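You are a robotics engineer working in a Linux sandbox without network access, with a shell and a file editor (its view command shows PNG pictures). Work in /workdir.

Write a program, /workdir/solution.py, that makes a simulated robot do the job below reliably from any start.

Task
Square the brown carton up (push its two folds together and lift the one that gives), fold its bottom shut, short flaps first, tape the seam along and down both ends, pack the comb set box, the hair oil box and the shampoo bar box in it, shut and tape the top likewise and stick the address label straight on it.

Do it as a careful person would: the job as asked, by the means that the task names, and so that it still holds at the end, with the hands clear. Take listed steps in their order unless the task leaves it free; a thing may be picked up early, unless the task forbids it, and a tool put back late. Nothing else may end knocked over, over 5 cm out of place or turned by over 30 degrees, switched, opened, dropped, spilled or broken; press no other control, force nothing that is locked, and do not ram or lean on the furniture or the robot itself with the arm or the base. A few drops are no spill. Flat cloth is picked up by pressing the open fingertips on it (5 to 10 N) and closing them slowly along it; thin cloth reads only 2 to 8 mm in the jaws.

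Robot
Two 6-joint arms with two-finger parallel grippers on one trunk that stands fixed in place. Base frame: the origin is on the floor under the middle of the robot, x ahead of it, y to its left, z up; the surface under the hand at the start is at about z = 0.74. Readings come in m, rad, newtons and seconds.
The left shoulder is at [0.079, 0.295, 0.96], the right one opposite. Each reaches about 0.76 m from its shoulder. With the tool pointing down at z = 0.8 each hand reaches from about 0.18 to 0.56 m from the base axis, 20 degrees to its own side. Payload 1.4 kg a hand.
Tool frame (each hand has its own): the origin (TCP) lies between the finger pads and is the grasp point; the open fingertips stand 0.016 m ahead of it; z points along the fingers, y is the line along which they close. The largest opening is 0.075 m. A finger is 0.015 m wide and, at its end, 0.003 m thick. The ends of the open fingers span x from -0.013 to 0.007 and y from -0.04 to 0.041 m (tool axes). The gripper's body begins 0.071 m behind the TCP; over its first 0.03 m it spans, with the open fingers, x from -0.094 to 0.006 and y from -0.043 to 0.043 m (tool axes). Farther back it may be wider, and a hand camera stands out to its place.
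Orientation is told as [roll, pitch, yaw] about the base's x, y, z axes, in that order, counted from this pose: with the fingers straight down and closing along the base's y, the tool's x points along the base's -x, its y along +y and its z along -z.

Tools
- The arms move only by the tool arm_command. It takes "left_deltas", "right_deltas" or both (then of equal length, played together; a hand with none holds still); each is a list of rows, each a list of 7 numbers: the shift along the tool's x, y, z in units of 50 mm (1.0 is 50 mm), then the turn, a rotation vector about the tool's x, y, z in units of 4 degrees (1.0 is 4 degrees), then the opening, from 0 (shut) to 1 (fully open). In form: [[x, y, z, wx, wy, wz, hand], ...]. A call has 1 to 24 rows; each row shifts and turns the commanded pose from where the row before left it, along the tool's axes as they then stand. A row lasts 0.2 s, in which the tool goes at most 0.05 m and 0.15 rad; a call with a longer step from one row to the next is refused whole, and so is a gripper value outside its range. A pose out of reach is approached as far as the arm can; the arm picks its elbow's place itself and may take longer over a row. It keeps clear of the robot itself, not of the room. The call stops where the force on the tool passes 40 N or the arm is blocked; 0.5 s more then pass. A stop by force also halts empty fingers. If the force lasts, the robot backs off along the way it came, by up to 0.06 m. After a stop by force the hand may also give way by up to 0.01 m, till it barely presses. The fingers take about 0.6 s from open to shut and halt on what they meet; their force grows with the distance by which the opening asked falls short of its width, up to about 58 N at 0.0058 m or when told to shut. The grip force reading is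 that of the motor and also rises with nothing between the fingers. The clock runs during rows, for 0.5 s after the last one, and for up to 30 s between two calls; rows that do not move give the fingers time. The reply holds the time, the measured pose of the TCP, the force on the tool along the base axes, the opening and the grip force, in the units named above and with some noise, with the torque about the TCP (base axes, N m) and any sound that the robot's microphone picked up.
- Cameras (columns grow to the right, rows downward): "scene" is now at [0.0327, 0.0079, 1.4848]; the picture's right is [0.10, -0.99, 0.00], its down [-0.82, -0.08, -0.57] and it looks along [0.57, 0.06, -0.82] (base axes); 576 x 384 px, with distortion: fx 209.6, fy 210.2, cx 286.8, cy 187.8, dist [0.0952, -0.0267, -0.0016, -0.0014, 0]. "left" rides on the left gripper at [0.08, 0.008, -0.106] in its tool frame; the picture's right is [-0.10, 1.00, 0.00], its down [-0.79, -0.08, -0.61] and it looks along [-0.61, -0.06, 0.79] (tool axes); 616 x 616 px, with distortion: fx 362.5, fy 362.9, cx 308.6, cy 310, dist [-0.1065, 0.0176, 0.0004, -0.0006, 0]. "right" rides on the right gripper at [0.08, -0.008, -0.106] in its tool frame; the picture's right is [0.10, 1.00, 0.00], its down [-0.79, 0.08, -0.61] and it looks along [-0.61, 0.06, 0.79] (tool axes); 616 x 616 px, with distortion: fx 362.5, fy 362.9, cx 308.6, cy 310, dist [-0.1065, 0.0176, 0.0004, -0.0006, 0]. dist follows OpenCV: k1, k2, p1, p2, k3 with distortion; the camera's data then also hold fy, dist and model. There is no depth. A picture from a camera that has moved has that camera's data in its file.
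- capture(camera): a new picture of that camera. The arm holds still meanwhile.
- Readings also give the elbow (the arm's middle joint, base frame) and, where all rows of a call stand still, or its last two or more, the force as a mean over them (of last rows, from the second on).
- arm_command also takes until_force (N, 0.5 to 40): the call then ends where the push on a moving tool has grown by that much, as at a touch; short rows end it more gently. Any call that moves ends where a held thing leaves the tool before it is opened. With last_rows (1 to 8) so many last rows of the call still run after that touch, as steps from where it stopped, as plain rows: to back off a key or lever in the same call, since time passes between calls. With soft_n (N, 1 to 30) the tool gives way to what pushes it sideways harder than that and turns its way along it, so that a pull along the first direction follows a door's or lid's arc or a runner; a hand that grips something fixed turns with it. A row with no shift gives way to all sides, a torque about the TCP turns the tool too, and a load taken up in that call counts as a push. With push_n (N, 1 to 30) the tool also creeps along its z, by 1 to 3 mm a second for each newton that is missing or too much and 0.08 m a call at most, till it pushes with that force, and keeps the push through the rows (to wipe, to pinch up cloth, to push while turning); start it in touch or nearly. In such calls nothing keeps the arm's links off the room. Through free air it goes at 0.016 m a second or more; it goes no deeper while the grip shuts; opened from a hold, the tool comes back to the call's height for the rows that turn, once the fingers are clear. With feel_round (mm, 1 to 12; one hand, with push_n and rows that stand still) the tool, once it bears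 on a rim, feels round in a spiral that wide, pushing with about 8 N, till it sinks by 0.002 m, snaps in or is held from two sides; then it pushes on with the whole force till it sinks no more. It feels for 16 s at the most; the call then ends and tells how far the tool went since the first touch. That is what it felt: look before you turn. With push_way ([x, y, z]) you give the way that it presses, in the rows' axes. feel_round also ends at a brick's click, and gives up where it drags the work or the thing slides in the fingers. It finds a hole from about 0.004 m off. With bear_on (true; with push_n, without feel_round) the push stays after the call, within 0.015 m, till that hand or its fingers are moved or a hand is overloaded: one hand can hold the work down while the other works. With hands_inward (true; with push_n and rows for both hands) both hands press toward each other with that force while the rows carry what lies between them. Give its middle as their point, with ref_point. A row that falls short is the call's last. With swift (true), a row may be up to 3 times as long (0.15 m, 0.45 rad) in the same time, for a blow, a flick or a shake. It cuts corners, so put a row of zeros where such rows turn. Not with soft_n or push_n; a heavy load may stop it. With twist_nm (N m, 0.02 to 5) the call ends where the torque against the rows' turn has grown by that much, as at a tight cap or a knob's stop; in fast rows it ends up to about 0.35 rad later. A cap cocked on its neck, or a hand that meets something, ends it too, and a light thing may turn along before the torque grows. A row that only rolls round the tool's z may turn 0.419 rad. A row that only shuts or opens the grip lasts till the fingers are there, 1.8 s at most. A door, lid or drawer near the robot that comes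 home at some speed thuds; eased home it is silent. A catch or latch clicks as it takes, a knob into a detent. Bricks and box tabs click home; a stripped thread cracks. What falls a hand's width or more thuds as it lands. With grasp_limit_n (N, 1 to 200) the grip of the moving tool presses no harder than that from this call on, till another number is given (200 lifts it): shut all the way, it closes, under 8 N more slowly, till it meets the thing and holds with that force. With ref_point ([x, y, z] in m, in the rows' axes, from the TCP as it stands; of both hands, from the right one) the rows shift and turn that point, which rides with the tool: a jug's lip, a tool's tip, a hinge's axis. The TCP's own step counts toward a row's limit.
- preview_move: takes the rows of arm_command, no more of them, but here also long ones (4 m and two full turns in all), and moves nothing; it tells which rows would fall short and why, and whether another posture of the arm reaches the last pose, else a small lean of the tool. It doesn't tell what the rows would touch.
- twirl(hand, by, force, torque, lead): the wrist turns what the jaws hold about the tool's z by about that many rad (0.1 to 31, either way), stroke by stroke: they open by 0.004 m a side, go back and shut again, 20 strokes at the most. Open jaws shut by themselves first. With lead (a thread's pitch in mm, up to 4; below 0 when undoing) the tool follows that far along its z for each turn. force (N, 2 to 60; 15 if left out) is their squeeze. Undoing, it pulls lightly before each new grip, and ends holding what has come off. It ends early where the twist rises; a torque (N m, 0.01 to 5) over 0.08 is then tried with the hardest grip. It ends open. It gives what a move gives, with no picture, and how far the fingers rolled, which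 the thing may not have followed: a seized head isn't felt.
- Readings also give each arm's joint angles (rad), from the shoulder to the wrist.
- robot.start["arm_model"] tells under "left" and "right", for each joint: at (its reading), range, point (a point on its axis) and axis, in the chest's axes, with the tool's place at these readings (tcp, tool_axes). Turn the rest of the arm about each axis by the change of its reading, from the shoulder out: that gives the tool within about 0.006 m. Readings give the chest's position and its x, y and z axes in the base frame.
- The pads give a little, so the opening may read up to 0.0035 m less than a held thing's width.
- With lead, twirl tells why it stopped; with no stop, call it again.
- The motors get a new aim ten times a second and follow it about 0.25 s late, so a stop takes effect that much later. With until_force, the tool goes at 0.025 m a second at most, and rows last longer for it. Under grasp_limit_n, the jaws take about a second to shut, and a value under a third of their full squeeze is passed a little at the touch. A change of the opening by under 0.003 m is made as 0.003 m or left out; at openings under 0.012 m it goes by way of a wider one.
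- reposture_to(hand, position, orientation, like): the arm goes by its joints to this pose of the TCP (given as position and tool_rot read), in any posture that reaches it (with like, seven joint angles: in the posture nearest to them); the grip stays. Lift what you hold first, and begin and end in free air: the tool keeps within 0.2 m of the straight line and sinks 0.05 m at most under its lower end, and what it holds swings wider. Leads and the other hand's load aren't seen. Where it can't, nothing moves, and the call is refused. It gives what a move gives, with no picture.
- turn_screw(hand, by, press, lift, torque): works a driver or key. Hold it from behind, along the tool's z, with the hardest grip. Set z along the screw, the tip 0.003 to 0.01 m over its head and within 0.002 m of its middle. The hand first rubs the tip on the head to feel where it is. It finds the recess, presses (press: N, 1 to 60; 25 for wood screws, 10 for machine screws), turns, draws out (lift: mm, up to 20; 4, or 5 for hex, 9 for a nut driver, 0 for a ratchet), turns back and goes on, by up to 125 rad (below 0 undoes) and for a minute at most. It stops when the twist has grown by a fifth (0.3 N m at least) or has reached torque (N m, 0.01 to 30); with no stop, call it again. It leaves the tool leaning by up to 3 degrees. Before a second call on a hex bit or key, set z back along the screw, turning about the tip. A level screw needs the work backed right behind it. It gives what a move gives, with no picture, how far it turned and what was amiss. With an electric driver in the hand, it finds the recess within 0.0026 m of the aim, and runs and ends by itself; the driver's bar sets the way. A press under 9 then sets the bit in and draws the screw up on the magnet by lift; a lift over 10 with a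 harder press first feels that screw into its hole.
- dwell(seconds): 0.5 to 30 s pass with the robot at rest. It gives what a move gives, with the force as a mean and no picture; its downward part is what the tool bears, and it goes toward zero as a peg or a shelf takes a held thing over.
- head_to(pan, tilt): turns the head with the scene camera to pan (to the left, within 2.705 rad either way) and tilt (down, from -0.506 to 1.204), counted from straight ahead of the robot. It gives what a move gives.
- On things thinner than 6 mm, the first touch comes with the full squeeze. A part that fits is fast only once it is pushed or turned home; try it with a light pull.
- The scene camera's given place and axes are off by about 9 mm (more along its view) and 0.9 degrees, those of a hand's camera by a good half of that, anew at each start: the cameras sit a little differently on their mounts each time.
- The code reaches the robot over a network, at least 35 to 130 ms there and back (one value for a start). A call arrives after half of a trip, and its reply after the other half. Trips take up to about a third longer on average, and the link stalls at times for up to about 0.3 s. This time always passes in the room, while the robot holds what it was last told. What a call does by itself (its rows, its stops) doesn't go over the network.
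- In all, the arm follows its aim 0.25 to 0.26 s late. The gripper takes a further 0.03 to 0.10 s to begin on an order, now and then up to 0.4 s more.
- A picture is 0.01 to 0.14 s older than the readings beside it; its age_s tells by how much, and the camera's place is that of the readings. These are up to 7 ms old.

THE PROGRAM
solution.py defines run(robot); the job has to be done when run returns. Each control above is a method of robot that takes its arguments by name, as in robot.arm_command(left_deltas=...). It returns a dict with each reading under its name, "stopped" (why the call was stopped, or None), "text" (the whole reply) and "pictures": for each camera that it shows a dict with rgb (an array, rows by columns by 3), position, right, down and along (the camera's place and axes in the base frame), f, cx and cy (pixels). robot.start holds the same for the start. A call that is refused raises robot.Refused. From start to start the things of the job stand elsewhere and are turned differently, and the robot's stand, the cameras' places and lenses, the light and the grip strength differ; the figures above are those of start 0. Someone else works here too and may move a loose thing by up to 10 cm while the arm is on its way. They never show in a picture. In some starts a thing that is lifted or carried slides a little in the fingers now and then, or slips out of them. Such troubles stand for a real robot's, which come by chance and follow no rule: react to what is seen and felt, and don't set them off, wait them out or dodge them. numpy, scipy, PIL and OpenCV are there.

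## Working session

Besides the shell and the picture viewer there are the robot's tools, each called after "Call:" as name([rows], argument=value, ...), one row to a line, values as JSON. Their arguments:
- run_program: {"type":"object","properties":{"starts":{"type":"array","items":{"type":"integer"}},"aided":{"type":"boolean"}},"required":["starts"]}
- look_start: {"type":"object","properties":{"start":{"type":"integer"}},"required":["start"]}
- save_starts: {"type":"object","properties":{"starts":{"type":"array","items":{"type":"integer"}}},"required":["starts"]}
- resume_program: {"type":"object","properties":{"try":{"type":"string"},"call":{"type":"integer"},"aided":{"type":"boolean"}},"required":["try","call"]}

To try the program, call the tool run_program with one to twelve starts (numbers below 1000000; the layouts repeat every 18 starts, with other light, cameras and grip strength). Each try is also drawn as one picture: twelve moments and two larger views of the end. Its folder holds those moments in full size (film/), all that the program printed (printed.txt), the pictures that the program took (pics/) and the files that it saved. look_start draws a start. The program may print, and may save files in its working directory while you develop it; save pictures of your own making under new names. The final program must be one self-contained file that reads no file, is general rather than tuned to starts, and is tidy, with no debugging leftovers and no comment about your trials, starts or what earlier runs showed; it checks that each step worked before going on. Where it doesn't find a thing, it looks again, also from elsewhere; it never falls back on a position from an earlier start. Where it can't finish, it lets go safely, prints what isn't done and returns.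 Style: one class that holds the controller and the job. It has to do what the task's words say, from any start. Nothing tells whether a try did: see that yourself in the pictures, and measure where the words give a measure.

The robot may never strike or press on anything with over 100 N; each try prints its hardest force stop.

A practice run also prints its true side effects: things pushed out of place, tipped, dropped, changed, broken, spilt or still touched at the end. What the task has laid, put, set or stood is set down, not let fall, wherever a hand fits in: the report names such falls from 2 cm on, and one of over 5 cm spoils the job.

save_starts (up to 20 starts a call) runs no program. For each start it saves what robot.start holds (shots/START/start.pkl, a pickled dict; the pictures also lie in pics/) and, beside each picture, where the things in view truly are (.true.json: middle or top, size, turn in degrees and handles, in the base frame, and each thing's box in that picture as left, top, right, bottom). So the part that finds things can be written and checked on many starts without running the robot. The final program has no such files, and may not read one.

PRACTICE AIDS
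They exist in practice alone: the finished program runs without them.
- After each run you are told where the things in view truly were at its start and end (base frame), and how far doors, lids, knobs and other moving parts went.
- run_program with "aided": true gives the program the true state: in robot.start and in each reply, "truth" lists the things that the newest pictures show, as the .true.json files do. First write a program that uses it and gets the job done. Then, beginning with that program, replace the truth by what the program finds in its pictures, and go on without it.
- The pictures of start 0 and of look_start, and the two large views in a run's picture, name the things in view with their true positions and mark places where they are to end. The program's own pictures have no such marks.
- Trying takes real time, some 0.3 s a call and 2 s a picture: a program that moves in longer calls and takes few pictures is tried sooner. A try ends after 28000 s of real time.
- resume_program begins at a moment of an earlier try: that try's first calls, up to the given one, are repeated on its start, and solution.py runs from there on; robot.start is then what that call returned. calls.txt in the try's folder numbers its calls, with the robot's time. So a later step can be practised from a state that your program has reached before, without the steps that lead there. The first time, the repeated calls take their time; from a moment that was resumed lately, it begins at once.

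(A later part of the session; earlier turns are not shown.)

View /workdir/tmp/m0.png

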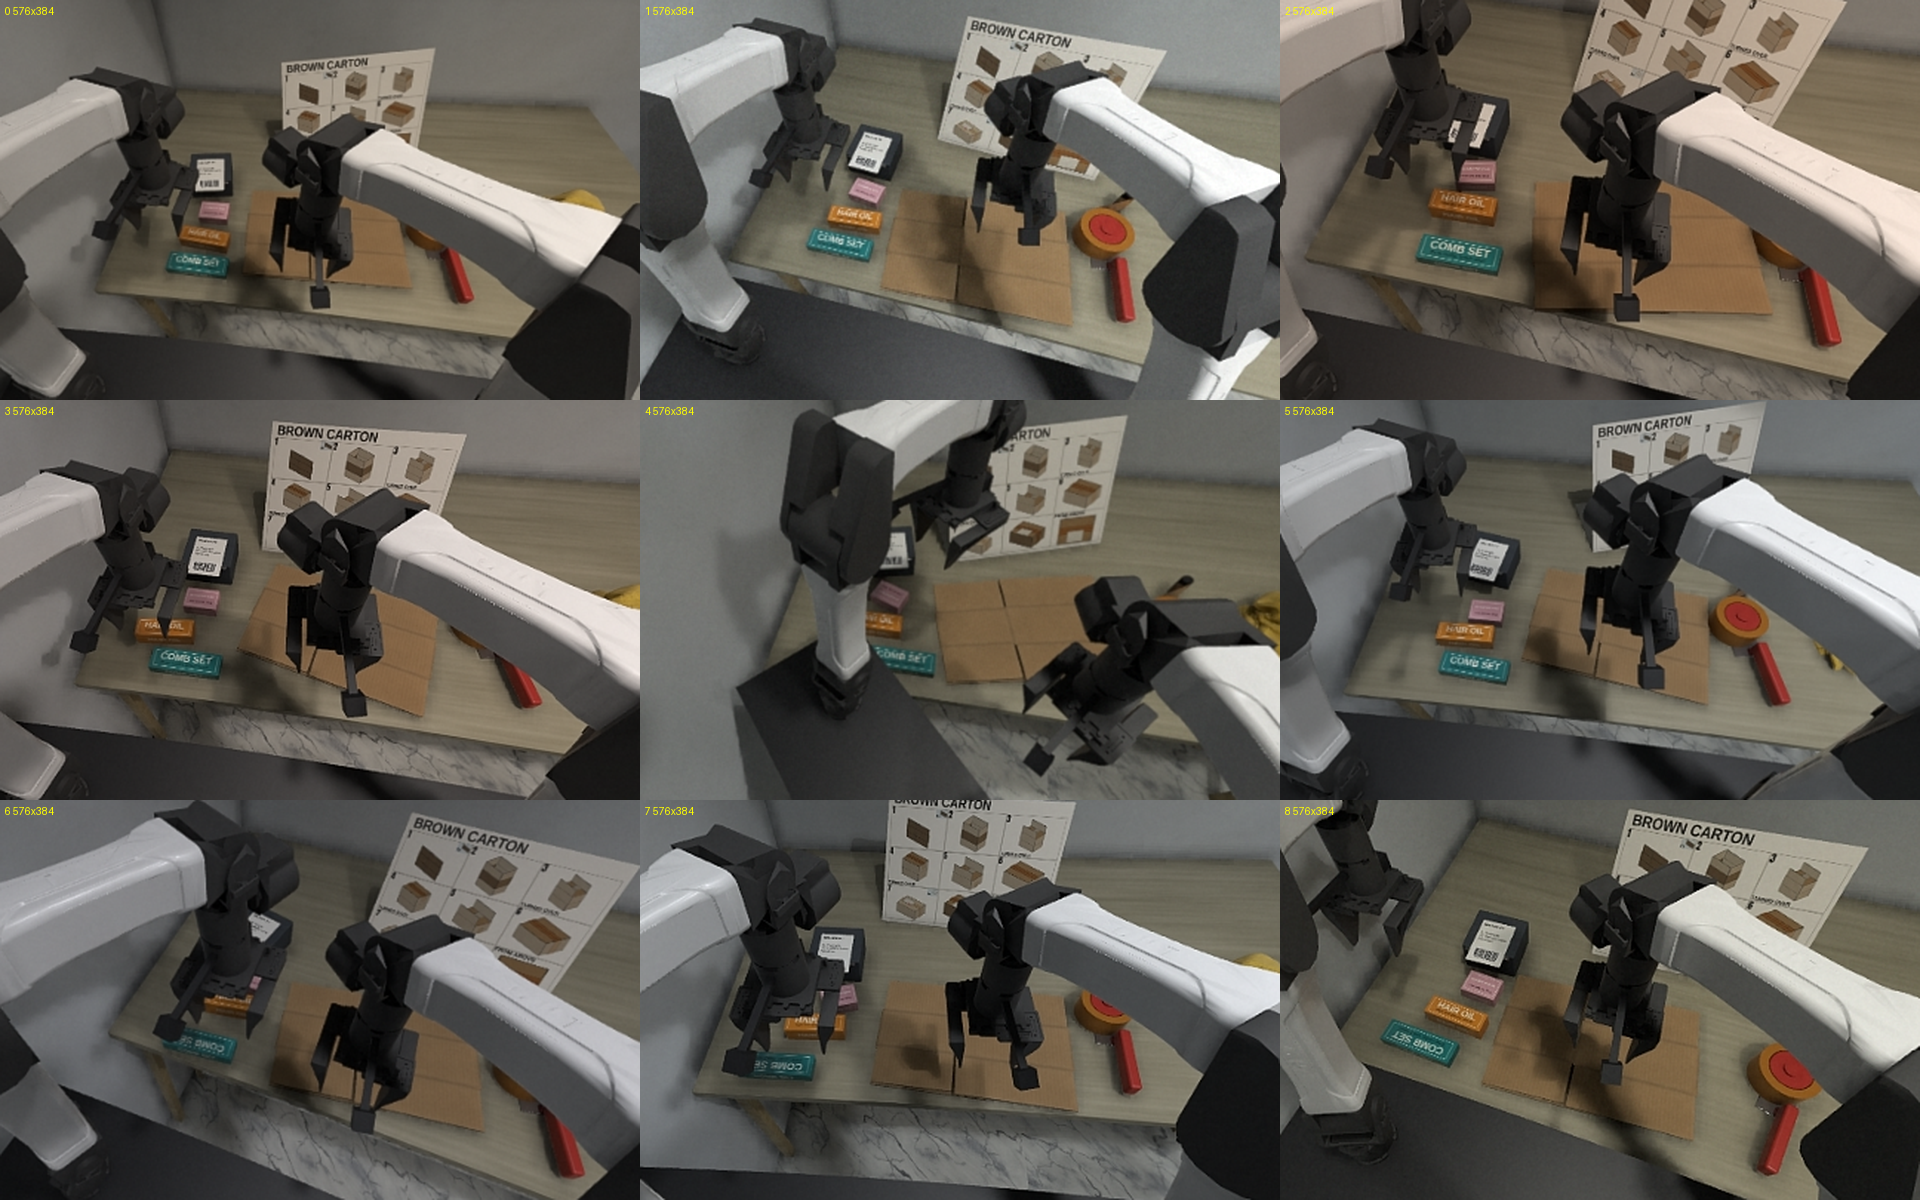

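View /workdir/tmp/m1.png

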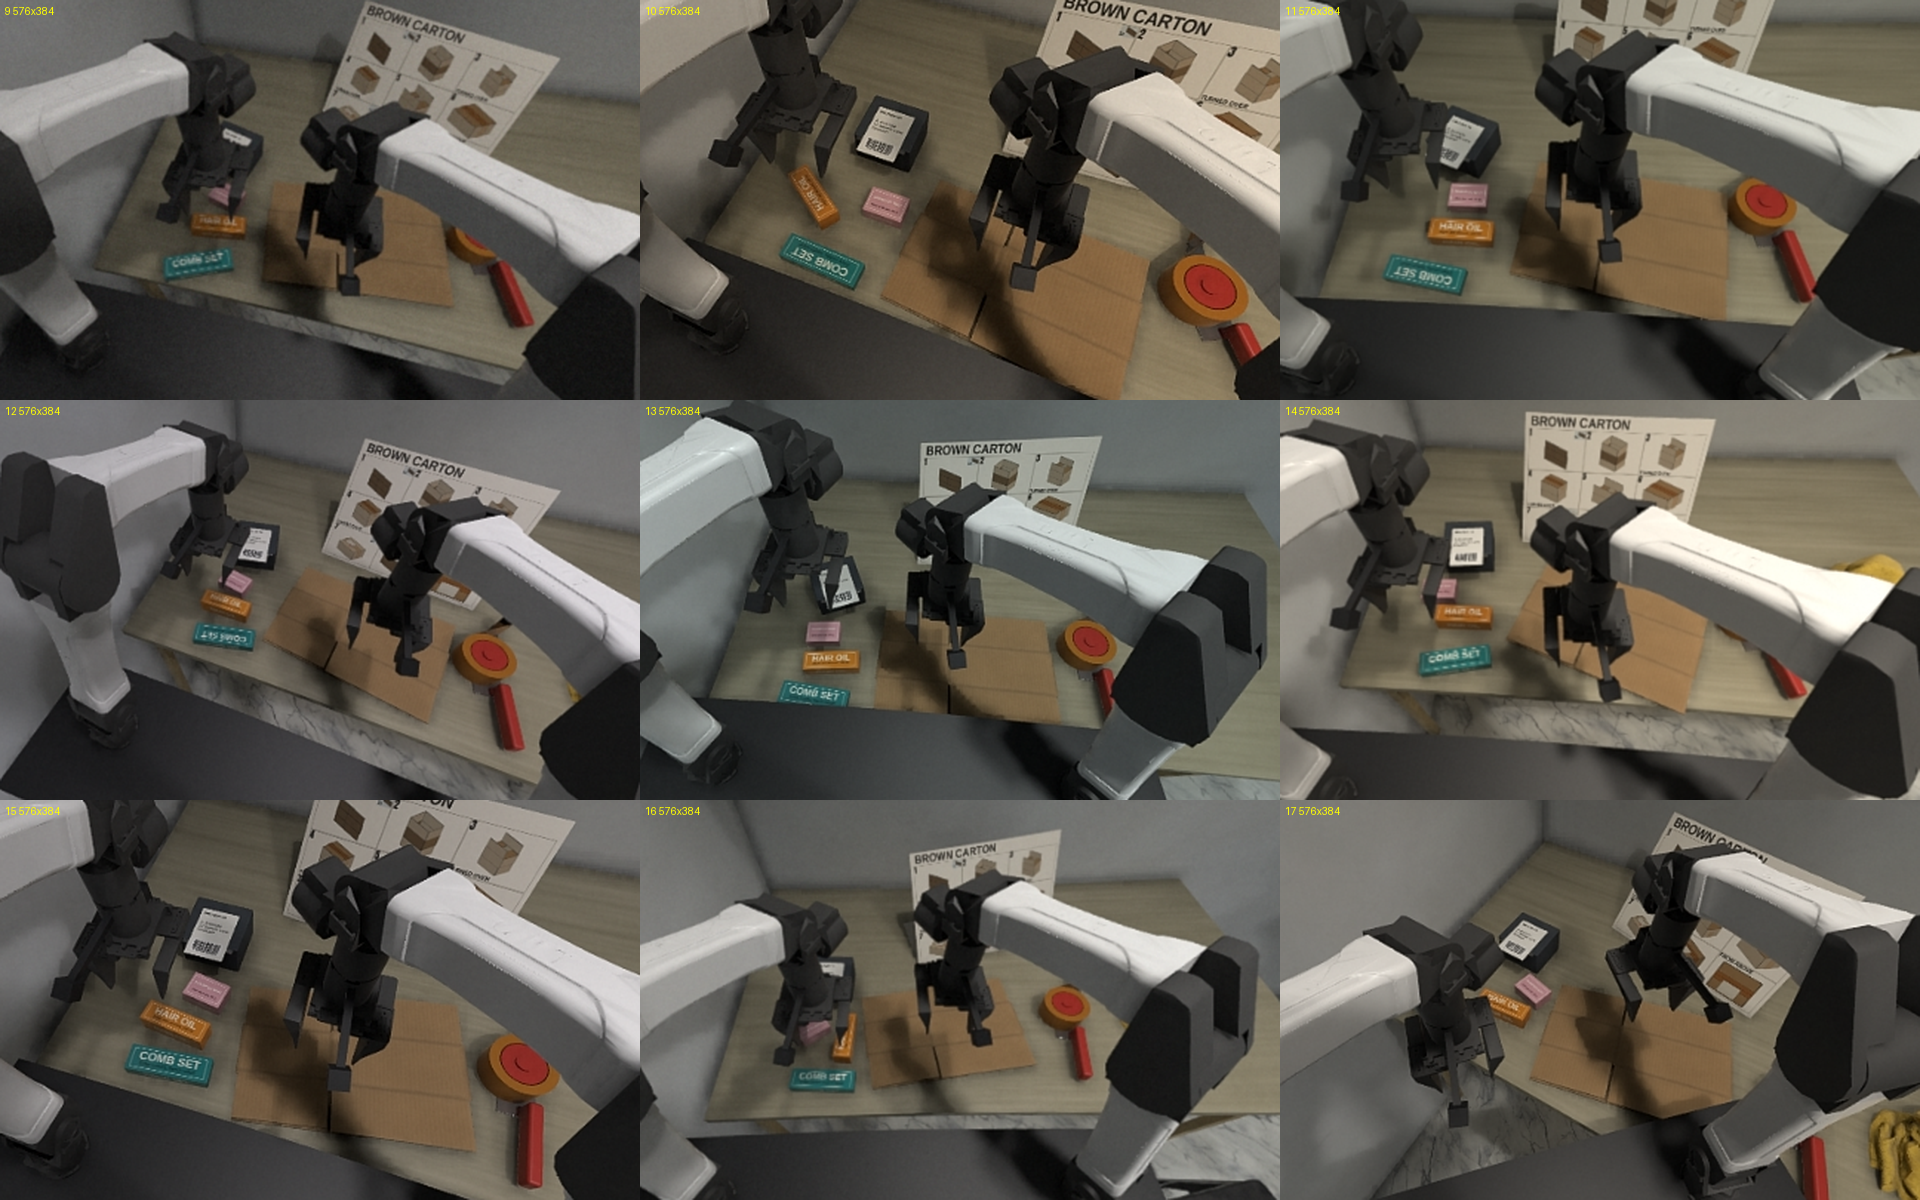

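```bash
cd /workdir; cat > solution.py <<'E'
import numpy as np, time, os, pickle
from scipy.spatial.transform import Rotation as Rot
R0=np.diag([-1.,1,-1])
def rpy(r): return Rot.from_euler('xyz',r).as_matrix()@R0
def D(*a): return rpy(np.radians(a))
class C:
    def __init__(s,r):
        s.r=r; s.o=r.start
        s.cmd={h:(np.array(s.o[h+'_position']),rpy(s.o[h+'_tool_rot'])) for h in('left','right')}
    def go(s,h,p,R,g=1.,**k):
        p0,Ra=s.cmd[h]; p=np.array(p,float)
        w=Rot.from_matrix(Ra.T@R).as_rotvec()
        n=int(max(np.linalg.norm(p-p0)/.04,np.linalg.norm(w)/.12))+1
        rows=[];Rc=Ra
        for i in range(n):
            rows.append(list(Rc.T@(p-p0)/n/.05)+list(np.degrees(w/n)/4)+[g]); Rc=Rc@Rot.from_rotvec(w/n).as_matrix()
        for i in range(0,n,24):
            t=time.time()
            s.o=s.r.arm_command(**{h+'_deltas':rows[i:i+24]},**k)
        s.cmd[h]=(p,R)
        print('GO',h,p,'err',np.round(np.array(s.o[h+'_position'])-p,4),np.degrees(Rot.from_matrix(rpy(s.o[h+'_tool_rot'])@R.T).as_rotvec()).round(1),s.o['stopped'],s.o[h+'_contact_force'],s.o[h+'_joint angles'],'t',s.o['time_s'],'real',round(time.time()-t,2),list(s.o['pictures']))
    def cap(s,c):
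        t=time.time(); o=s.r.capture(camera=c); print('cap',c,round(time.time()-t,2),o['time_s']); return o
def run(robot):
    print(os.getcwd(), os.listdir('.'))
    c=C(robot)
    c.go('right',[.25,-.45,.98],D(0,0,0))
    print(c.o['text']); print(c.o.keys())
    c.go('left',[.25,.42,.98],D(0,0,0))
    o=c.cap('scene'); print(o['text'])
    for t in o.get('truth',[]): print(t)
    c.go('right',[.42,-.42,.92],D(0,0,0)); c.cap('right')
    c.go('right',[.52,-.42,.88],D(0,0,0)); c.cap('right')
    c.go('right',[.42,-.42,.88],D(0,20,0)); c.cap('right')
    c.go('right',[.52,-.36,.86],D(0,20,-60)); c.cap('right')
    c.go('right',[.52,-.50,.86],D(0,20,60)); c.cap('right')
    c.go('right',[.45,-.3,.98],D(0,0,0))
    c.go('right',[.55,-.2,1.03],D(0,-20,0)); c.cap('right')
    c.go('right',[.62,-.15,1.0],D(0,-20,0)); c.cap('right')
    c.go('right',[.62,-.15,.9],D(0,-20,0)); c.cap('right')
    c.go('right',[.62,-.25,.9],D(0,-20,0)); c.cap('right')
    c.go('left',[.52,.2,.92],D(0,0,0)); c.cap('left')
    c.go('left',[.50,.2,.84],D(0,-30,0)); c.cap('left')
    for i in range(3):
        c.go('left',[.50,.2,.84],D(0,-30,0))
    print(robot.preview_move(left_deltas=[[0,0,10,0,0,0,1]])['text'])
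E
```

```text
(no output)
```

Call:
run_program(starts=[0], aided=true)

```text
start 0: the program crashed; ended at 4 s after 3 calls; force stops 0; side effects: none; picture: runs/002_start0/film.png
truly, at the start (base frame, m): brown carton middle [0.486, -0.035, 0.742], turned -89.0 degrees; comb set box middle [0.358, 0.193, 0.753], turned -91.0 degrees; brown carton inside top [0.441, -0.036, 0.828], turned -89.0 degrees; hair oil box middle [0.429, 0.188, 0.76], turned -95.0 degrees; shampoo bar box middle [0.516, 0.18, 0.756], turned -90.0 degrees; address label middle [0.606, 0.202, 0.815], turned -81.0 degrees; brown carton left bottom flap middle [0.395, -0.002, 0.749], turned to 0.0 degrees (shut 90.0, open 0.0); brown carton front bottom flap middle [0.392, -0.037, 0.742], turned to 0.0 degrees (shut 90.0, open 0.0); brown carton back bottom flap middle [0.396, -0.207, 0.752], turned to 0.0 degrees (shut 90.0, open 0.0); brown carton left wall middle [0.485, 0.0, 0.749], turned to 2.0 degrees (shut 90.0, open 0.0); brown carton back wall middle [0.489, -0.205, 0.752], turned to 178.0 degrees (shut 90.0, open 0.0); label feeder middle [0.632, 0.206, 0.777], turned -81.0 degrees; brown carton left top flap middle [0.575, 0.002, 0.749], turned to 0.0 degrees (shut 90.0, open 0.0); brown carton front top flap middle [0.58, -0.033, 0.742], turned to 0.0 degrees (shut 90.0, open 0.0); brown carton back top flap middle [0.583, -0.203, 0.752], turned to 0.0 degrees (shut 90.0, open 0.0)
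truly, at the end (base frame, m): brown carton middle [0.486, -0.035, 0.742], turned -89.0 degrees; comb set box middle [0.358, 0.193, 0.753], turned -91.0 degrees; brown carton inside top [0.441, -0.036, 0.828], turned -89.0 degrees; hair oil box middle [0.429, 0.188, 0.76], turned -95.0 degrees; shampoo bar box middle [0.516, 0.18, 0.756], turned -90.0 degrees; address label middle [0.606, 0.202, 0.815], turned -81.0 degrees; red tape gun middle [0.483, -0.404, 0.769], turned 2.0 degrees; brown carton right bottom flap middle [0.4, -0.242, 0.745], turned to -0.0 degrees (shut 90.0, open 0.0); brown carton back bottom flap middle [0.396, -0.207, 0.752], turned to 0.0 degrees (shut 90.0, open 0.0); brown carton back wall middle [0.489, -0.205, 0.752], turned to 178.0 degrees (shut 90.0, open 0.0); yellow t-shirt middle [0.553, -0.685, 0.775], its own corners (two of the hem, then the upper outer ends) [[0.473, -0.679, 0.742], [0.552, -0.66, 0.741], [0.57, -0.783, 0.741], [0.493, -0.612, 0.743]], the middle of its top edge [0.646, -0.737, 0.742], 18% lying open
truly, parts that move: brown carton left bottom flap turns from 90 (shut) to 0 (open) degrees: 0 at the start, 0 to 0 on the way, 0 at the end; brown carton front bottom flap turns from 90 (shut) to 0 (open) degrees: 0 at the start, 0 to 0 on the way, 0 at the end; brown carton back bottom flap turns from 90 (shut) to 0 (open) degrees: 0 at the start, 0 to 0 on the way, 0 at the end; brown carton left wall turns from 90 (shut) to 0 (open) degrees: 2 at the start, 2 to 2 on the way, 2 at the end; brown carton back wall turns from 90 (shut) to 0 (open) degrees: 178 at the start, 178 to 178 on the way, 178 at the end; brown carton left top flap turns from 90 (shut) to 0 (open) degrees: 0 at the start, 0 to 0 on the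 way, 0 at the end; brown carton front top flap turns from 90 (shut) to 0 (open) degrees: 0 at the start, 0 to 0 on the way, 0 at the end; brown carton back top flap turns from 90 (shut) to 0 (open) degrees: 0 at the start, 0 to 0 on the way, 0 at the end
/workdir/runs/002_start0 ['.link', 'solution.py', 'printed.txt', 'pics']
GO right [ 0.25 -0.45  0.98] err [-0.0028  0.0008 -0.0007] [-0.3  0.2 -0.2] None [-3.4, 3.9, -3.7] [-0.571, 0.012, 0.0, 1.817, 1.312, 1.576, -0.567] t 2.6 real 1.84 []
time_s: 2.6
left_position: [0.3241, 0.2247, 0.9831]
left_tool_rot: [-0.003, 0.0, 0.002]
left_contact_force: [-0.4, 0.5, 0.7]
left_torque: [0.0, -0.01, 0.0]
left_gripper_width: 0.075
left_grasp_force: 0.0
left_joint angles: [0.237, 0.171, 0.0, 1.627, 1.342, 1.567, 0.239]
left_elbow: [0.1231, 0.2849, 1.2201]
right_position: [0.2472, -0.4492, 0.9793]
right_tool_rot: [-0.005, 0.004, -0.003]
right_contact_force: [-3.4, 3.9, -3.7]
right_torque: [-0.04, 0.03, -0.05]
right_gripper_width: 0.075
right_grasp_force: 0.0
right_joint angles: [-0.571, 0.012, 0.0, 1.817, 1.312, 1.576, -0.567]
right_elbow: [0.079, -0.3121, 1.224]
right joints allow a turn about the tool's z of: [2.793, -1.396]
chest position: [-0.0001, 0.0001, 0.9601]
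chest axes: [[1.0, 0.0, 0.0], [0.0, 1.0, 0.0], [0.0, 0.0, 1.0]]
head pan, tilt: [0.099, 0.965]
dict_keys(['stopped', 'text', 'time_s', 'left_position', 'left_tool_rot', 'left_contact_force', 'left_torque', 'left_gripper_width', 'left_grasp_force', 'left_joint angles', 'left_elbow', 'right_position', 'right_tool_rot', 'right_contact_force', 'right_torque', 'right_gripper_width', 'right_grasp_force', 'right_joint angles', 'right_elbow', "right joints allow a turn about the tool's z of", 'chest position', 'chest axes', 'head pan, tilt', 'truth', 'pictures'])
GO left [0.25 0.42 0.98] err [ 0.011  -0.0337  0.0049] [-3.9 -1.  -2.8] None [8.4, -22.2, 5.5] [-0.377, -0.042, 0.0, 1.845, 1.347, 1.499, -0.428] t 4.3 real 1.39 []
Traceback (most recent call last):
  File "solution.py", line 30, in run
    o=c.cap('scene'); print(o['text'])
  File "solution.py", line 23, in cap
    t=time.time(); o=s.r.capture(camera=c); print('cap',c,round(time.time()-t,2),o['time_s']); return o
                                                                                 ~^^^^^^^^^^
KeyError: 'time_s'
```

View /workdir/runs/002_start0/film.png

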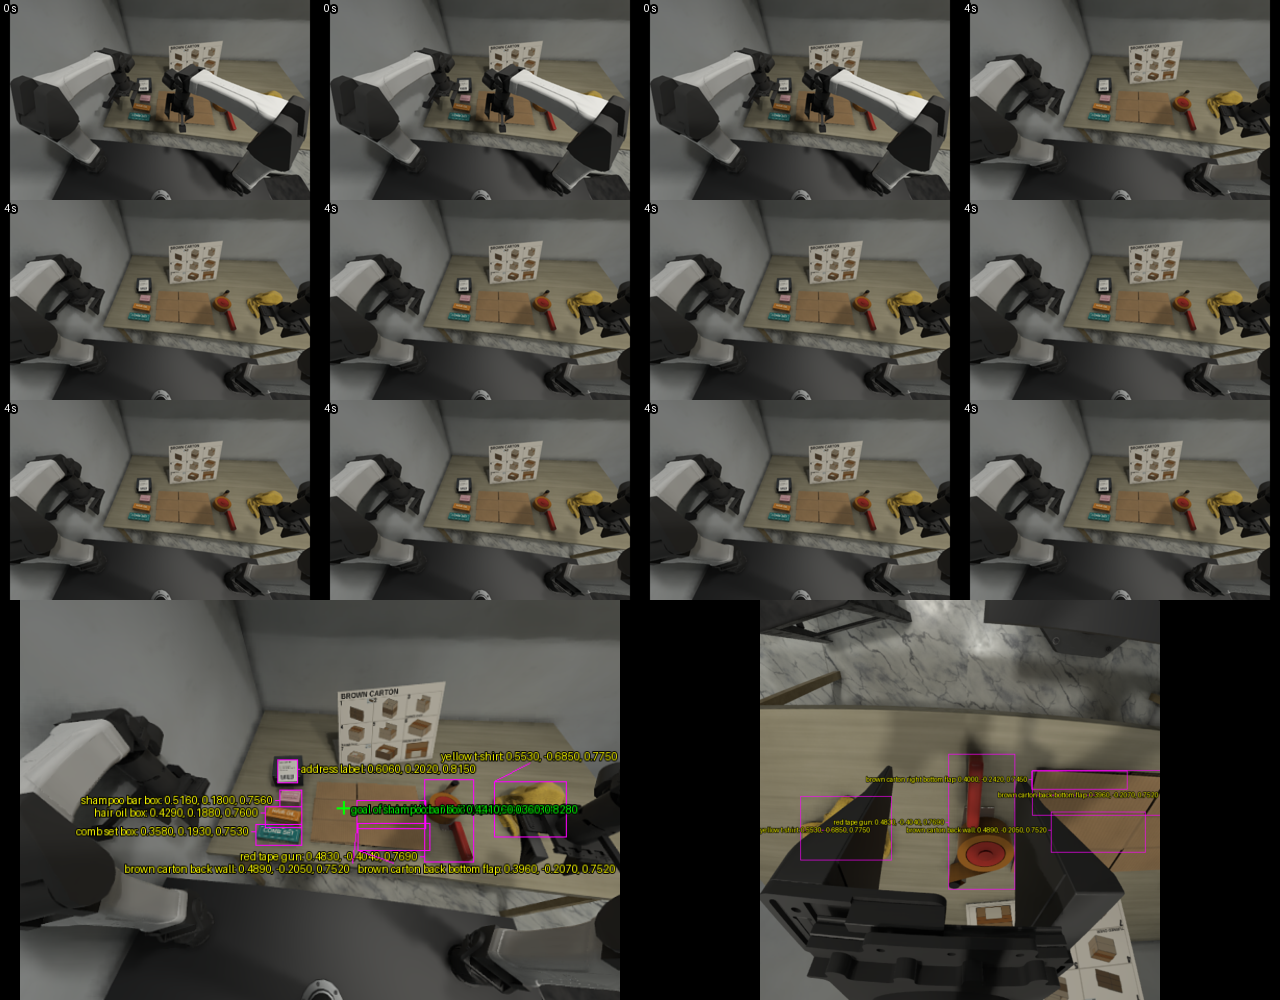

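```bash
cd /workdir; ls -laR runs | head -50; cat runs/002_start0/calls.txt
```

```text
runs:
total 12
drwxr-xr-x 3 agent agent 4096 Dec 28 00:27 .
drwxr-xr-x 7 agent agent 4096 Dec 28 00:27 ..
drwxr-xr-x 4 agent agent 4096 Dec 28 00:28 002_start0

runs/002_start0:
total 800
drwxr-xr-x 4 agent agent   4096 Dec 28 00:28 .
drwxr-xr-x 3 agent agent   4096 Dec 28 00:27 ..
-rw-r--r-- 1 agent agent     56 Jan  1  1970 calls.txt
drwxr-xr-x 2 agent agent   4096 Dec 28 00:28 film
-rw-r--r-- 1 agent agent 789458 Jan  1  1970 film.png
drwxr-xr-x 2 agent agent   4096 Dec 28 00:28 pics
-rw-r--r-- 1 agent agent   2279 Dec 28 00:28 printed.txt
-rw-r--r-- 1 agent agent   2373 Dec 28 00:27 solution.py

runs/002_start0/film:
total 2480
drwxr-xr-x 2 agent agent   4096 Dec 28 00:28 .
drwxr-xr-x 4 agent agent   4096 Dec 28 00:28 ..
-rw-r--r-- 1 agent agent 204417 Jan  1  1970 00_0s.png
-rw-r--r-- 1 agent agent 204417 Jan  1  1970 01_0s.png
-rw-r--r-- 1 agent agent 204417 Jan  1  1970 02_0s.png
-rw-r--r-- 1 agent agent 209776 Jan  1  1970 03_4s.png
-rw-r--r-- 1 agent agent 209776 Jan  1  1970 04_4s.png
-rw-r--r-- 1 agent agent 209776 Jan  1  1970 05_4s.png
-rw-r--r-- 1 agent agent 209776 Jan  1  1970 06_4s.png
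-rw-r--r-- 1 agent agent 209776 Jan  1  1970 07_4s.png
-rw-r--r-- 1 agent agent 209776 Jan  1  1970 08_4s.png
-rw-r--r-- 1 agent agent 209673 Jan  1  1970 09_4s.png
-rw-r--r-- 1 agent agent 209673 Jan  1  1970 10_4s.png
-rw-r--r-- 1 agent agent 209673 Jan  1  1970 11_4s.png

runs/002_start0/pics:
total 1376
drwxr-xr-x 2 agent agent   4096 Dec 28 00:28 .
drwxr-xr-x 4 agent agent   4096 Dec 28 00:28 ..
-rw-r--r-- 1 agent agent    274 Jan  1  1970 000_left.json
-rw-r--r-- 1 agent agent 449472 Jan  1  1970 000_left.png
-rw-r--r-- 1 agent agent    278 Jan  1  1970 000_right.json
-rw-r--r-- 1 agent agent 416869 Jan  1  1970 000_right.png
-rw-r--r-- 1 agent agent    277 Jan  1  1970 000_scene.json
-rw-r--r-- 1 agent agent 257018 Jan  1  1970 000_scene.png
-rw-r--r-- 1 agent agent    278 Jan  1  1970 003_scene.json
-rw-r--r-- 1 agent agent 255606 Jan  1  1970 003_scene.png
1 2.6 s arm_command
2 4.3 s arm_command
3 4.4 s capture
```

```bash
cd /workdir; python3 - <<'E'
s=open('solution.py').read()
s=s.replace(",o['time_s']); return o",",list(o)); return o").replace("[.25,.42,.98]","[.25,.3,.98]")
open('solution.py','w').write(s)
E
```

```text
(no output)
```

Call:
run_program(starts=[0], aided=true)

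```text
start 0: the program ran to its end; ended at 26 s after 30 calls; force stops 0; side effects: none; picture: runs/003_start0/film.png
truly, at the start (base frame, m): brown carton middle [0.486, -0.035, 0.742], turned -89.0 degrees; comb set box middle [0.358, 0.193, 0.753], turned -91.0 degrees; brown carton inside top [0.441, -0.036, 0.828], turned -89.0 degrees; hair oil box middle [0.429, 0.188, 0.76], turned -95.0 degrees; shampoo bar box middle [0.516, 0.18, 0.756], turned -90.0 degrees; address label middle [0.606, 0.202, 0.815], turned -81.0 degrees; brown carton left bottom flap middle [0.395, -0.002, 0.749], turned to 0.0 degrees (shut 90.0, open 0.0); brown carton front bottom flap middle [0.392, -0.037, 0.742], turned to 0.0 degrees (shut 90.0, open 0.0); brown carton back bottom flap middle [0.396, -0.207, 0.752], turned to 0.0 degrees (shut 90.0, open 0.0); brown carton left wall middle [0.485, 0.0, 0.749], turned to 2.0 degrees (shut 90.0, open 0.0); brown carton back wall middle [0.489, -0.205, 0.752], turned to 178.0 degrees (shut 90.0, open 0.0); label feeder middle [0.632, 0.206, 0.777], turned -81.0 degrees; brown carton left top flap middle [0.575, 0.002, 0.749], turned to 0.0 degrees (shut 90.0, open 0.0); brown carton front top flap middle [0.58, -0.033, 0.742], turned to 0.0 degrees (shut 90.0, open 0.0); brown carton back top flap middle [0.583, -0.203, 0.752], turned to 0.0 degrees (shut 90.0, open 0.0)
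truly, at the end (base frame, m): brown carton middle [0.486, -0.035, 0.742], turned -89.0 degrees; comb set box middle [0.358, 0.193, 0.753], turned -91.0 degrees; brown carton inside top [0.441, -0.036, 0.828], turned -89.0 degrees; hair oil box middle [0.429, 0.188, 0.76], turned -95.0 degrees; shampoo bar box middle [0.516, 0.18, 0.756], turned -90.0 degrees; address label middle [0.606, 0.202, 0.815], turned -81.0 degrees; label feeder middle [0.632, 0.206, 0.777], turned -81.0 degrees; brown carton back bottom flap middle [0.396, -0.207, 0.752], turned to 0.0 degrees (shut 90.0, open 0.0); brown carton back wall middle [0.489, -0.205, 0.752], turned to 178.0 degrees (shut 90.0, open 0.0); brown carton back top flap middle [0.583, -0.203, 0.752], turned to 0.0 degrees (shut 90.0, open 0.0); brown carton left wall middle [0.485, 0.0, 0.749], turned to 2.0 degrees (shut 90.0, open 0.0); red tape gun middle [0.483, -0.404, 0.769], turned 2.0 degrees; brown carton left bottom flap middle [0.395, -0.002, 0.749], turned to 0.0 degrees (shut 90.0, open 0.0); brown carton left top flap middle [0.575, 0.002, 0.749], turned to 0.0 degrees (shut 90.0, open 0.0); brown carton front bottom flap middle [0.392, -0.037, 0.742], turned to 0.0 degrees (shut 90.0, open 0.0); brown carton front top flap middle [0.58, -0.033, 0.742], turned to 0.0 degrees (shut 90.0, open 0.0)
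truly, parts that move: brown carton left bottom flap turns from 90 (shut) to 0 (open) degrees: 0 at the start, 0 to 0 on the way, 0 at the end; brown carton front bottom flap turns from 90 (shut) to 0 (open) degrees: 0 at the start, 0 to 0 on the way, 0 at the end; brown carton back bottom flap turns from 90 (shut) to 0 (open) degrees: 0 at the start, 0 to 0 on the way, 0 at the end; brown carton left wall turns from 90 (shut) to 0 (open) degrees: 2 at the start, 2 to 2 on the way, 2 at the end; brown carton back wall turns from 90 (shut) to 0 (open) degrees: 178 at the start, 178 to 178 on the way, 178 at the end; brown carton left top flap turns from 90 (shut) to 0 (open) degrees: 0 at the start, 0 to 0 on the way, 0 at the end; brown carton front top flap turns from 90 (shut) to 0 (open) degrees: 0 at the start, 0 to 0 on the way, 0 at the end; brown carton back top flap turns from 90 (shut) to 0 (open) degrees: 0 at the start, 0 to 0 on the way, 0 at the end
 -0.23] t 8.4 real 0.63 []
cap right 0.63 ['stopped', 'text', 'taken', 'truth', 'pictures']
GO right [ 0.52 -0.5   0.86] err [0.038  0.0197 0.0335] [-3.7 -8.  45.5] None [8.8, -0.2, 0.6] [-0.187, 0.707, 0.0, 1.349, 0.777, 1.859, -2.051] t 12.4 real 2.88 []
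cap right 0.87 ['stopped', 'text', 'taken', 'truth', 'pictures']
GO right [ 0.45 -0.3   0.98] err [-0.0974 -0.0915  0.0036] [-4.4 -9.2 46.1] None [1.1, -0.5, 1.3] [-0.195, 0.058, 0.0, 1.747, 1.168, 1.545, -1.002] t 15.0 real 1.83 []
GO right [ 0.55 -0.2   1.03] err [-0.2099 -0.05    0.0007] [-4.1 -8.5 45.6] None [3.3, -0.5, 2.4] [0.166, -0.206, 0.0, 1.831, 1.079, 1.401, -0.616] t 16.4 real 1.01 []
cap right 0.68 ['stopped', 'text', 'taken', 'truth', 'pictures']
GO right [ 0.62 -0.15  1.  ] err [-0.2677 -0.0153  0.003 ] [-3.9 -8.4 45.8] None [-1.5, -1.8, -0.9] [0.454, -0.082, 0.0, 1.84, 0.918, 1.522, -0.356] t 17.6 real 0.99 []
cap right 0.84 ['stopped', 'text', 'taken', 'truth', 'pictures']
GO right [ 0.62 -0.15  0.9 ] err [-0.2479 -0.0134  0.0113] [-4.1 -9.4 45.4] None [-0.9, 0.3, 2.0] [0.435, 0.023, 0.0, 2.11, 0.525, 1.52, -0.37] t 18.8 real 0.84 []
cap right 0.61 ['stopped', 'text', 'taken', 'truth', 'pictures']
GO right [ 0.62 -0.25  0.9 ] err [-0.1769  0.0154  0.021 ] [-4.3 -9.2 45.3] None [-4.8, -0.7, -1.4] [0.161, 0.195, 0.0, 1.874, 0.62, 1.4, -0.616] t 20.0 real 0.92 []
cap right 0.63 ['stopped', 'text', 'taken', 'truth', 'pictures']
GO left [0.52 0.2  0.92] err [-0.03    0.0115  0.0099] [-0.3 -0.7 -0. ] None [1.4, 0.5, 1.0] [0.183, 0.937, 0.0, 0.656, 1.534, 1.567, 0.185] t 22.4 real 1.93 []
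cap left 0.71 ['stopped', 'text', 'taken', 'truth', 'pictures']
GO left [0.5  0.2  0.84] err [-0.0307  0.0128  0.0036] [-0.2  0.6 -0. ] None [5.3, -0.9, -1.2] [0.232, 0.401, 0.0, 1.943, 0.295, 1.679, 0.204] t 24.1 real 1.18 []
cap left 0.84 ['stopped', 'text', 'taken', 'truth', 'pictures']
GO left [0.5  0.2  0.84] err [-0.0308  0.0127  0.0034] [-0.2  0.6 -0. ] None [3.9, -0.5, -0.6] [0.232, 0.401, 0.0, 1.943, 0.295, 1.681, 0.206] t 24.9 real 0.54 []
GO left [0.5  0.2  0.84] err [-0.0309  0.0127  0.0034] [-0.2  0.6 -0. ] None [3.9, -1.9, -1.0] [0.232, 0.401, 0.0, 1.943, 0.295, 1.681, 0.206] t 25.6 real 0.54 []
GO left [0.5  0.2  0.84] err [-0.0309  0.0127  0.0033] [-0.2  0.6 -0. ] None [3.8, 0.2, 0.3] [0.232, 0.401, 0.0, 1.943, 0.295, 1.681, 0.206] t 26.4 real 0.58 []
left hand would fall short: row 1 (row 1: the arm is stretched; short by 0.161 m and 0.0 rad; no clear posture reaches the last pose from here)
```

```bash
cd /workdir; cat runs/003_start0/printed.txt | cut -c1-400 | tail -n +22; ls runs/003_start0/pics; cat > tmp/mont.py <<'E'
import sys,glob
from PIL import Image, ImageDraw
def mont(files,out='/workdir/tmp/m.png',cols=3,w=616,flip=True):
    ims=[]
    for f in files:
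        im=Image.open(f).convert('RGB')
        if flip and ('left' in f or 'right' in f): im=im.rotate(180)
        im=im.resize((w,int(w*im.size[1]/im.size[0])),Image.LANCZOS)
        ImageDraw.Draw(im).text((4,4),f.split('/')[-1],fill='yellow'); ims.append(im)
    rows=(len(ims)+cols-1)//cols
    hs=[max(i.size[1] for i in ims[r*cols:(r+1)*cols]) for r in range(rows)]
    W=Image.new('RGB',(cols*w,sum(hs)))
    for i,im in enumerate(ims): W.paste(im,((i%cols)*w,sum(hs[:i//cols])))
    W.save(out)
if __name__=='__main__':
    mont(sys.argv[3:],cols=int(sys.argv[1]),w=int(sys.argv[2]))
E
python3 tmp/mont.py 4 480 $(ls runs/003_start0/pics/*.png | tail -n +4)
```

```text
chest axes: [[1.0, 0.0, 0.0], [0.0, 1.0, 0.0], [0.0, 0.0, 1.0]]
head pan, tilt: [0.099, 0.965]
dict_keys(['stopped', 'text', 'time_s', 'left_position', 'left_tool_rot', 'left_contact_force', 'left_torque', 'left_gripper_width', 'left_grasp_force', 'left_joint angles', 'left_elbow', 'right_position', 'right_tool_rot', 'right_contact_force', 'right_torque', 'right_gripper_width', 'right_grasp_force', 'right_joint angles', 'right_elbow', "right joints allow a turn about the tool's z of", 'ches
GO left [0.25 0.3  0.98] err [0.0024 0.     0.0004] [0.1 0.1 0.1] None [3.8, -1.9, 2.0] [0.0, -0.134, 0.0, 1.95, 1.328, 1.573, 0.002] t 3.7 real 0.73 []
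cap scene 0.48 ['stopped', 'text', 'taken', 'truth', 'pictures']
taken
{'name': 'brown carton', 'centre': [0.486, -0.035, 0.742], 'size': [0.24, 0.101, 0.004], 'yaw': -89.0, 'tilt': 0, 'foot_top_z': [0.74, 0.743]}
{'name': 'comb set box', 'centre': [0.358, 0.193, 0.753], 'size': [0.15, 0.048, 0.026], 'yaw': -91.0, 'tilt': 0, 'foot_top_z': [0.74, 0.766]}
{'name': 'brown carton inside', 'top': [0.441, -0.036, 0.828], 'size': [0.228, 0.158], 'yaw': -89.0}
{'name': 'hair oil box', 'centre': [0.429, 0.188, 0.76], 'size': [0.125, 0.042, 0.04], 'yaw': -95.0, 'tilt': 0, 'foot_top_z': [0.74, 0.78]}
{'name': 'shampoo bar box', 'centre': [0.516, 0.18, 0.756], 'size': [0.078, 0.054, 0.032], 'yaw': -90.0, 'tilt': 0, 'foot_top_z': [0.74, 0.772]}
{'name': 'address label', 'centre': [0.606, 0.202, 0.815], 'size': [0.076, 0.114, 0.0], 'yaw': -81.0, 'tilt': 0, 'foot_top_z': [0.814, 0.816]}
{'name': 'red tape gun', 'centre': [0.483, -0.404, 0.769], 'size': [0.307, 0.125, 0.058], 'yaw': 2.0, 'tilt': 0, 'foot_top_z': [0.74, 0.798], 'handles': [[0.39, -0.425, 0.769]]}
{'name': 'brown carton back bottom flap', 'centre': [0.396, -0.207, 0.752], 'handles': [[0.362, -0.247, 0.752]], 'moves': 'turns', 'axis': [0.02, -1.0, 0.0], 'pivot': [0.439, -0.206, 0.752], 'now': 0.0, 'shut_open': [90.0, 0.0]}
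{'name': 'brown carton left bottom flap', 'centre': [0.395, -0.002, 0.749], 'handles': [[0.361, -0.03, 0.75]], 'moves': 'turns', 'axis': [0.02, -1.0, 0.03], 'pivot': [0.438, -0.001, 0.749], 'now': 0.0, 'shut_open': [90.0, 0.0]}
{'name': 'brown carton back wall', 'centre': [0.489, -0.205, 0.752], 'moves': 'turns', 'axis': [-1.0, -0.02, 0.0], 'pivot': [0.492, -0.325, 0.75], 'now': 178.0, 'shut_open': [90.0, 0.0]}
{'name': 'yellow t-shirt', 'centre': [0.553, -0.685, 0.775], 'corners': [[0.563, -0.798, 0.75], [0.661, -0.744, 0.744], [0.575, -0.595, 0.752], [0.444, -0.616, 0.743]], 'top_z': 0.869, 'own_corners': [[0.473, -0.679, 0.742], [0.552, -0.66, 0.741], [0.57, -0.783, 0.741], [0.493, -0.612, 0.743]], 'lies_open': 0.18, 'neck': [0.646, -0.737, 0.742]}
{'name': 'brown carton front bottom flap', 'centre': [0.392, -0.037, 0.742], 'handles': [[0.356, 0.001, 0.742]], 'moves': 'turns', 'axis': [-0.02, 1.0, 0.0], 'pivot': [0.435, -0.036, 0.742], 'now': 0.0, 'shut_open': [90.0, 0.0]}
{'name': 'label feeder', 'centre': [0.632, 0.206, 0.777], 'size': [0.12, 0.118, 0.075], 'yaw': -81.0, 'tilt': 0, 'foot_top_z': [0.74, 0.815]}
{'name': 'brown carton left wall', 'centre': [0.485, 0.0, 0.749], 'moves': 'turns', 'axis': [-1.0, -0.02, 0.0], 'pivot': [0.487, -0.085, 0.75], 'now': 2.0, 'shut_open': [90.0, 0.0]}
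GO right [ 0.42 -0.42  0.92] err [-0.0009 -0.0016  0.    ] [-0.4 -0.4  0.1] None [-7.3, 2.0, -1.8] [-0.291, 0.592, 0.0, 1.292, 1.248, 1.574, -0.293] t 5.3 real 1.03 []
cap right 0.64 ['stopped', 'text', 'taken', 'truth', 'pictures']
GO right [ 0.52 -0.42  0.88] err [-0.0116 -0.0012  0.0094] [-0.4 -0.7  0.1] None [-5.7, 1.4, -0.5] [-0.239, 1.122, 0.0, 0.466, 1.539, 1.574, -0.243] t 6.6 real 0.77 []
cap right 0.63 ['stopped', 'text', 'taken', 'truth', 'pictures']
GO right [ 0.42 -0.42  0.88] err [ 0.0322  0.0038 -0.0034] [ 0.1 -9.1  0.1] None [-4.9, 1.7, -1.7] [-0.244, 1.002, 0.0, 0.801, 1.524, 1.614, -0.243] t 7.6 real 0.72 []
cap right 0.69 ['stopped', 'text', 'taken', 'truth', 'pictures']
GO right [ 0.52 -0.36  0.86] err [-0.0673 -0.0561  0.019 ] [-4.7 -8.5 59. ] None [-7.2, 1.5, -1.6] [-0.246, 1.004, 0.0, 0.787, 1.534, 1.611, -0.23] t 8.4 real 0.63 []
cap right 0.63 ['stopped', 'text', 'taken', 'truth', 'pictures']
GO right [ 0.52 -0.5   0.86] err [0.038  0.0197 0.0335] [-3.7 -8.  45.5] None [8.8, -0.2, 0.6] [-0.187, 0.707, 0.0, 1.349, 0.777, 1.859, -2.051] t 12.4 real 2.88 []
cap right 0.87 ['stopped', 'text', 'taken', 'truth', 'pictures']
GO right [ 0.45 -0.3   0.98] err [-0.0974 -0.0915  0.0036] [-4.4 -9.2 46.1] None [1.1, -0.5, 1.3] [-0.195, 0.058, 0.0, 1.747, 1.168, 1.545, -1.002] t 15.0 real 1.83 []
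GO right [ 0.55 -0.2   1.03] err [-0.2099 -0.05    0.0007] [-4.1 -8.5 45.6] None [3.3, -0.5, 2.4] [0.166, -0.206, 0.0, 1.831, 1.079, 1.401, -0.616] t 16.4 real 1.01 []
cap right 0.68 ['stopped', 'text', 'taken', 'truth', 'pictures']
GO right [ 0.62 -0.15  1.  ] err [-0.2677 -0.0153  0.003 ] [-3.9 -8.4 45.8] None [-1.5, -1.8, -0.9] [0.454, -0.082, 0.0, 1.84, 0.918, 1.522, -0.356] t 17.6 real 0.99 []
cap right 0.84 ['stopped', 'text', 'taken', 'truth', 'pictures']
GO right [ 0.62 -0.15  0.9 ] err [-0.2479 -0.0134  0.0113] [-4.1 -9.4 45.4] None [-0.9, 0.3, 2.0] [0.435, 0.023, 0.0, 2.11, 0.525, 1.52, -0.37] t 18.8 real 0.84 []
cap right 0.61 ['stopped', 'text', 'taken', 'truth', 'pictures']
GO right [ 0.62 -0.25  0.9 ] err [-0.1769  0.0154  0.021 ] [-4.3 -9.2 45.3] None [-4.8, -0.7, -1.4] [0.161, 0.195, 0.0, 1.874, 0.62, 1.4, -0.616] t 20.0 real 0.92 []
cap right 0.63 ['stopped', 'text', 'taken', 'truth', 'pictures']
GO left [0.52 0.2  0.92] err [-0.03    0.0115  0.0099] [-0.3 -0.7 -0. ] None [1.4, 0.5, 1.0] [0.183, 0.937, 0.0, 0.656, 1.534, 1.567, 0.185] t 22.4 real 1.93 []
cap left 0.71 ['stopped', 'text', 'taken', 'truth', 'pictures']
GO left [0.5  0.2  0.84] err [-0.0307  0.0128  0.0036] [-0.2  0.6 -0. ] None [5.3, -0.9, -1.2] [0.232, 0.401, 0.0, 1.943, 0.295, 1.679, 0.204] t 24.1 real 1.18 []
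cap left 0.84 ['stopped', 'text', 'taken', 'truth', 'pictures']
GO left [0.5  0.2  0.84] err [-0.0308  0.0127  0.0034] [-0.2  0.6 -0. ] None [3.9, -0.5, -0.6] [0.232, 0.401, 0.0, 1.943, 0.295, 1.681, 0.206] t 24.9 real 0.54 []
GO left [0.5  0.2  0.84] err [-0.0309  0.0127  0.0034] [-0.2  0.6 -0. ] None [3.9, -1.9, -1.0] [0.232, 0.401, 0.0, 1.943, 0.295, 1.681, 0.206] t 25.6 real 0.54 []
GO left [0.5  0.2  0.84] err [-0.0309  0.0127  0.0033] [-0.2  0.6 -0. ] None [3.8, 0.2, 0.3] [0.232, 0.401, 0.0, 1.943, 0.295, 1.681, 0.206] t 26.4 real 0.58 []
left hand would fall short: row 1 (row 1: the arm is stretched; short by 0.161 m and 0.0 rad; no clear posture reaches the last pose from here)
000_left.json
000_left.png
000_right.json
000_right.png
000_scene.json
000_scene.png
003_scene.json
003_scene.png
005_right.json
005_right.png
007_right.json
007_right.png
009_right.json
009_right.png
011_right.json
011_right.png
014_right.json
014_right.png
017_right.json
017_right.png
020_right.json
020_right.png
022_right.json
022_right.png
024_right.json
024_right.png
026_left.json
026_left.png
029_left.json
029_left.png
```

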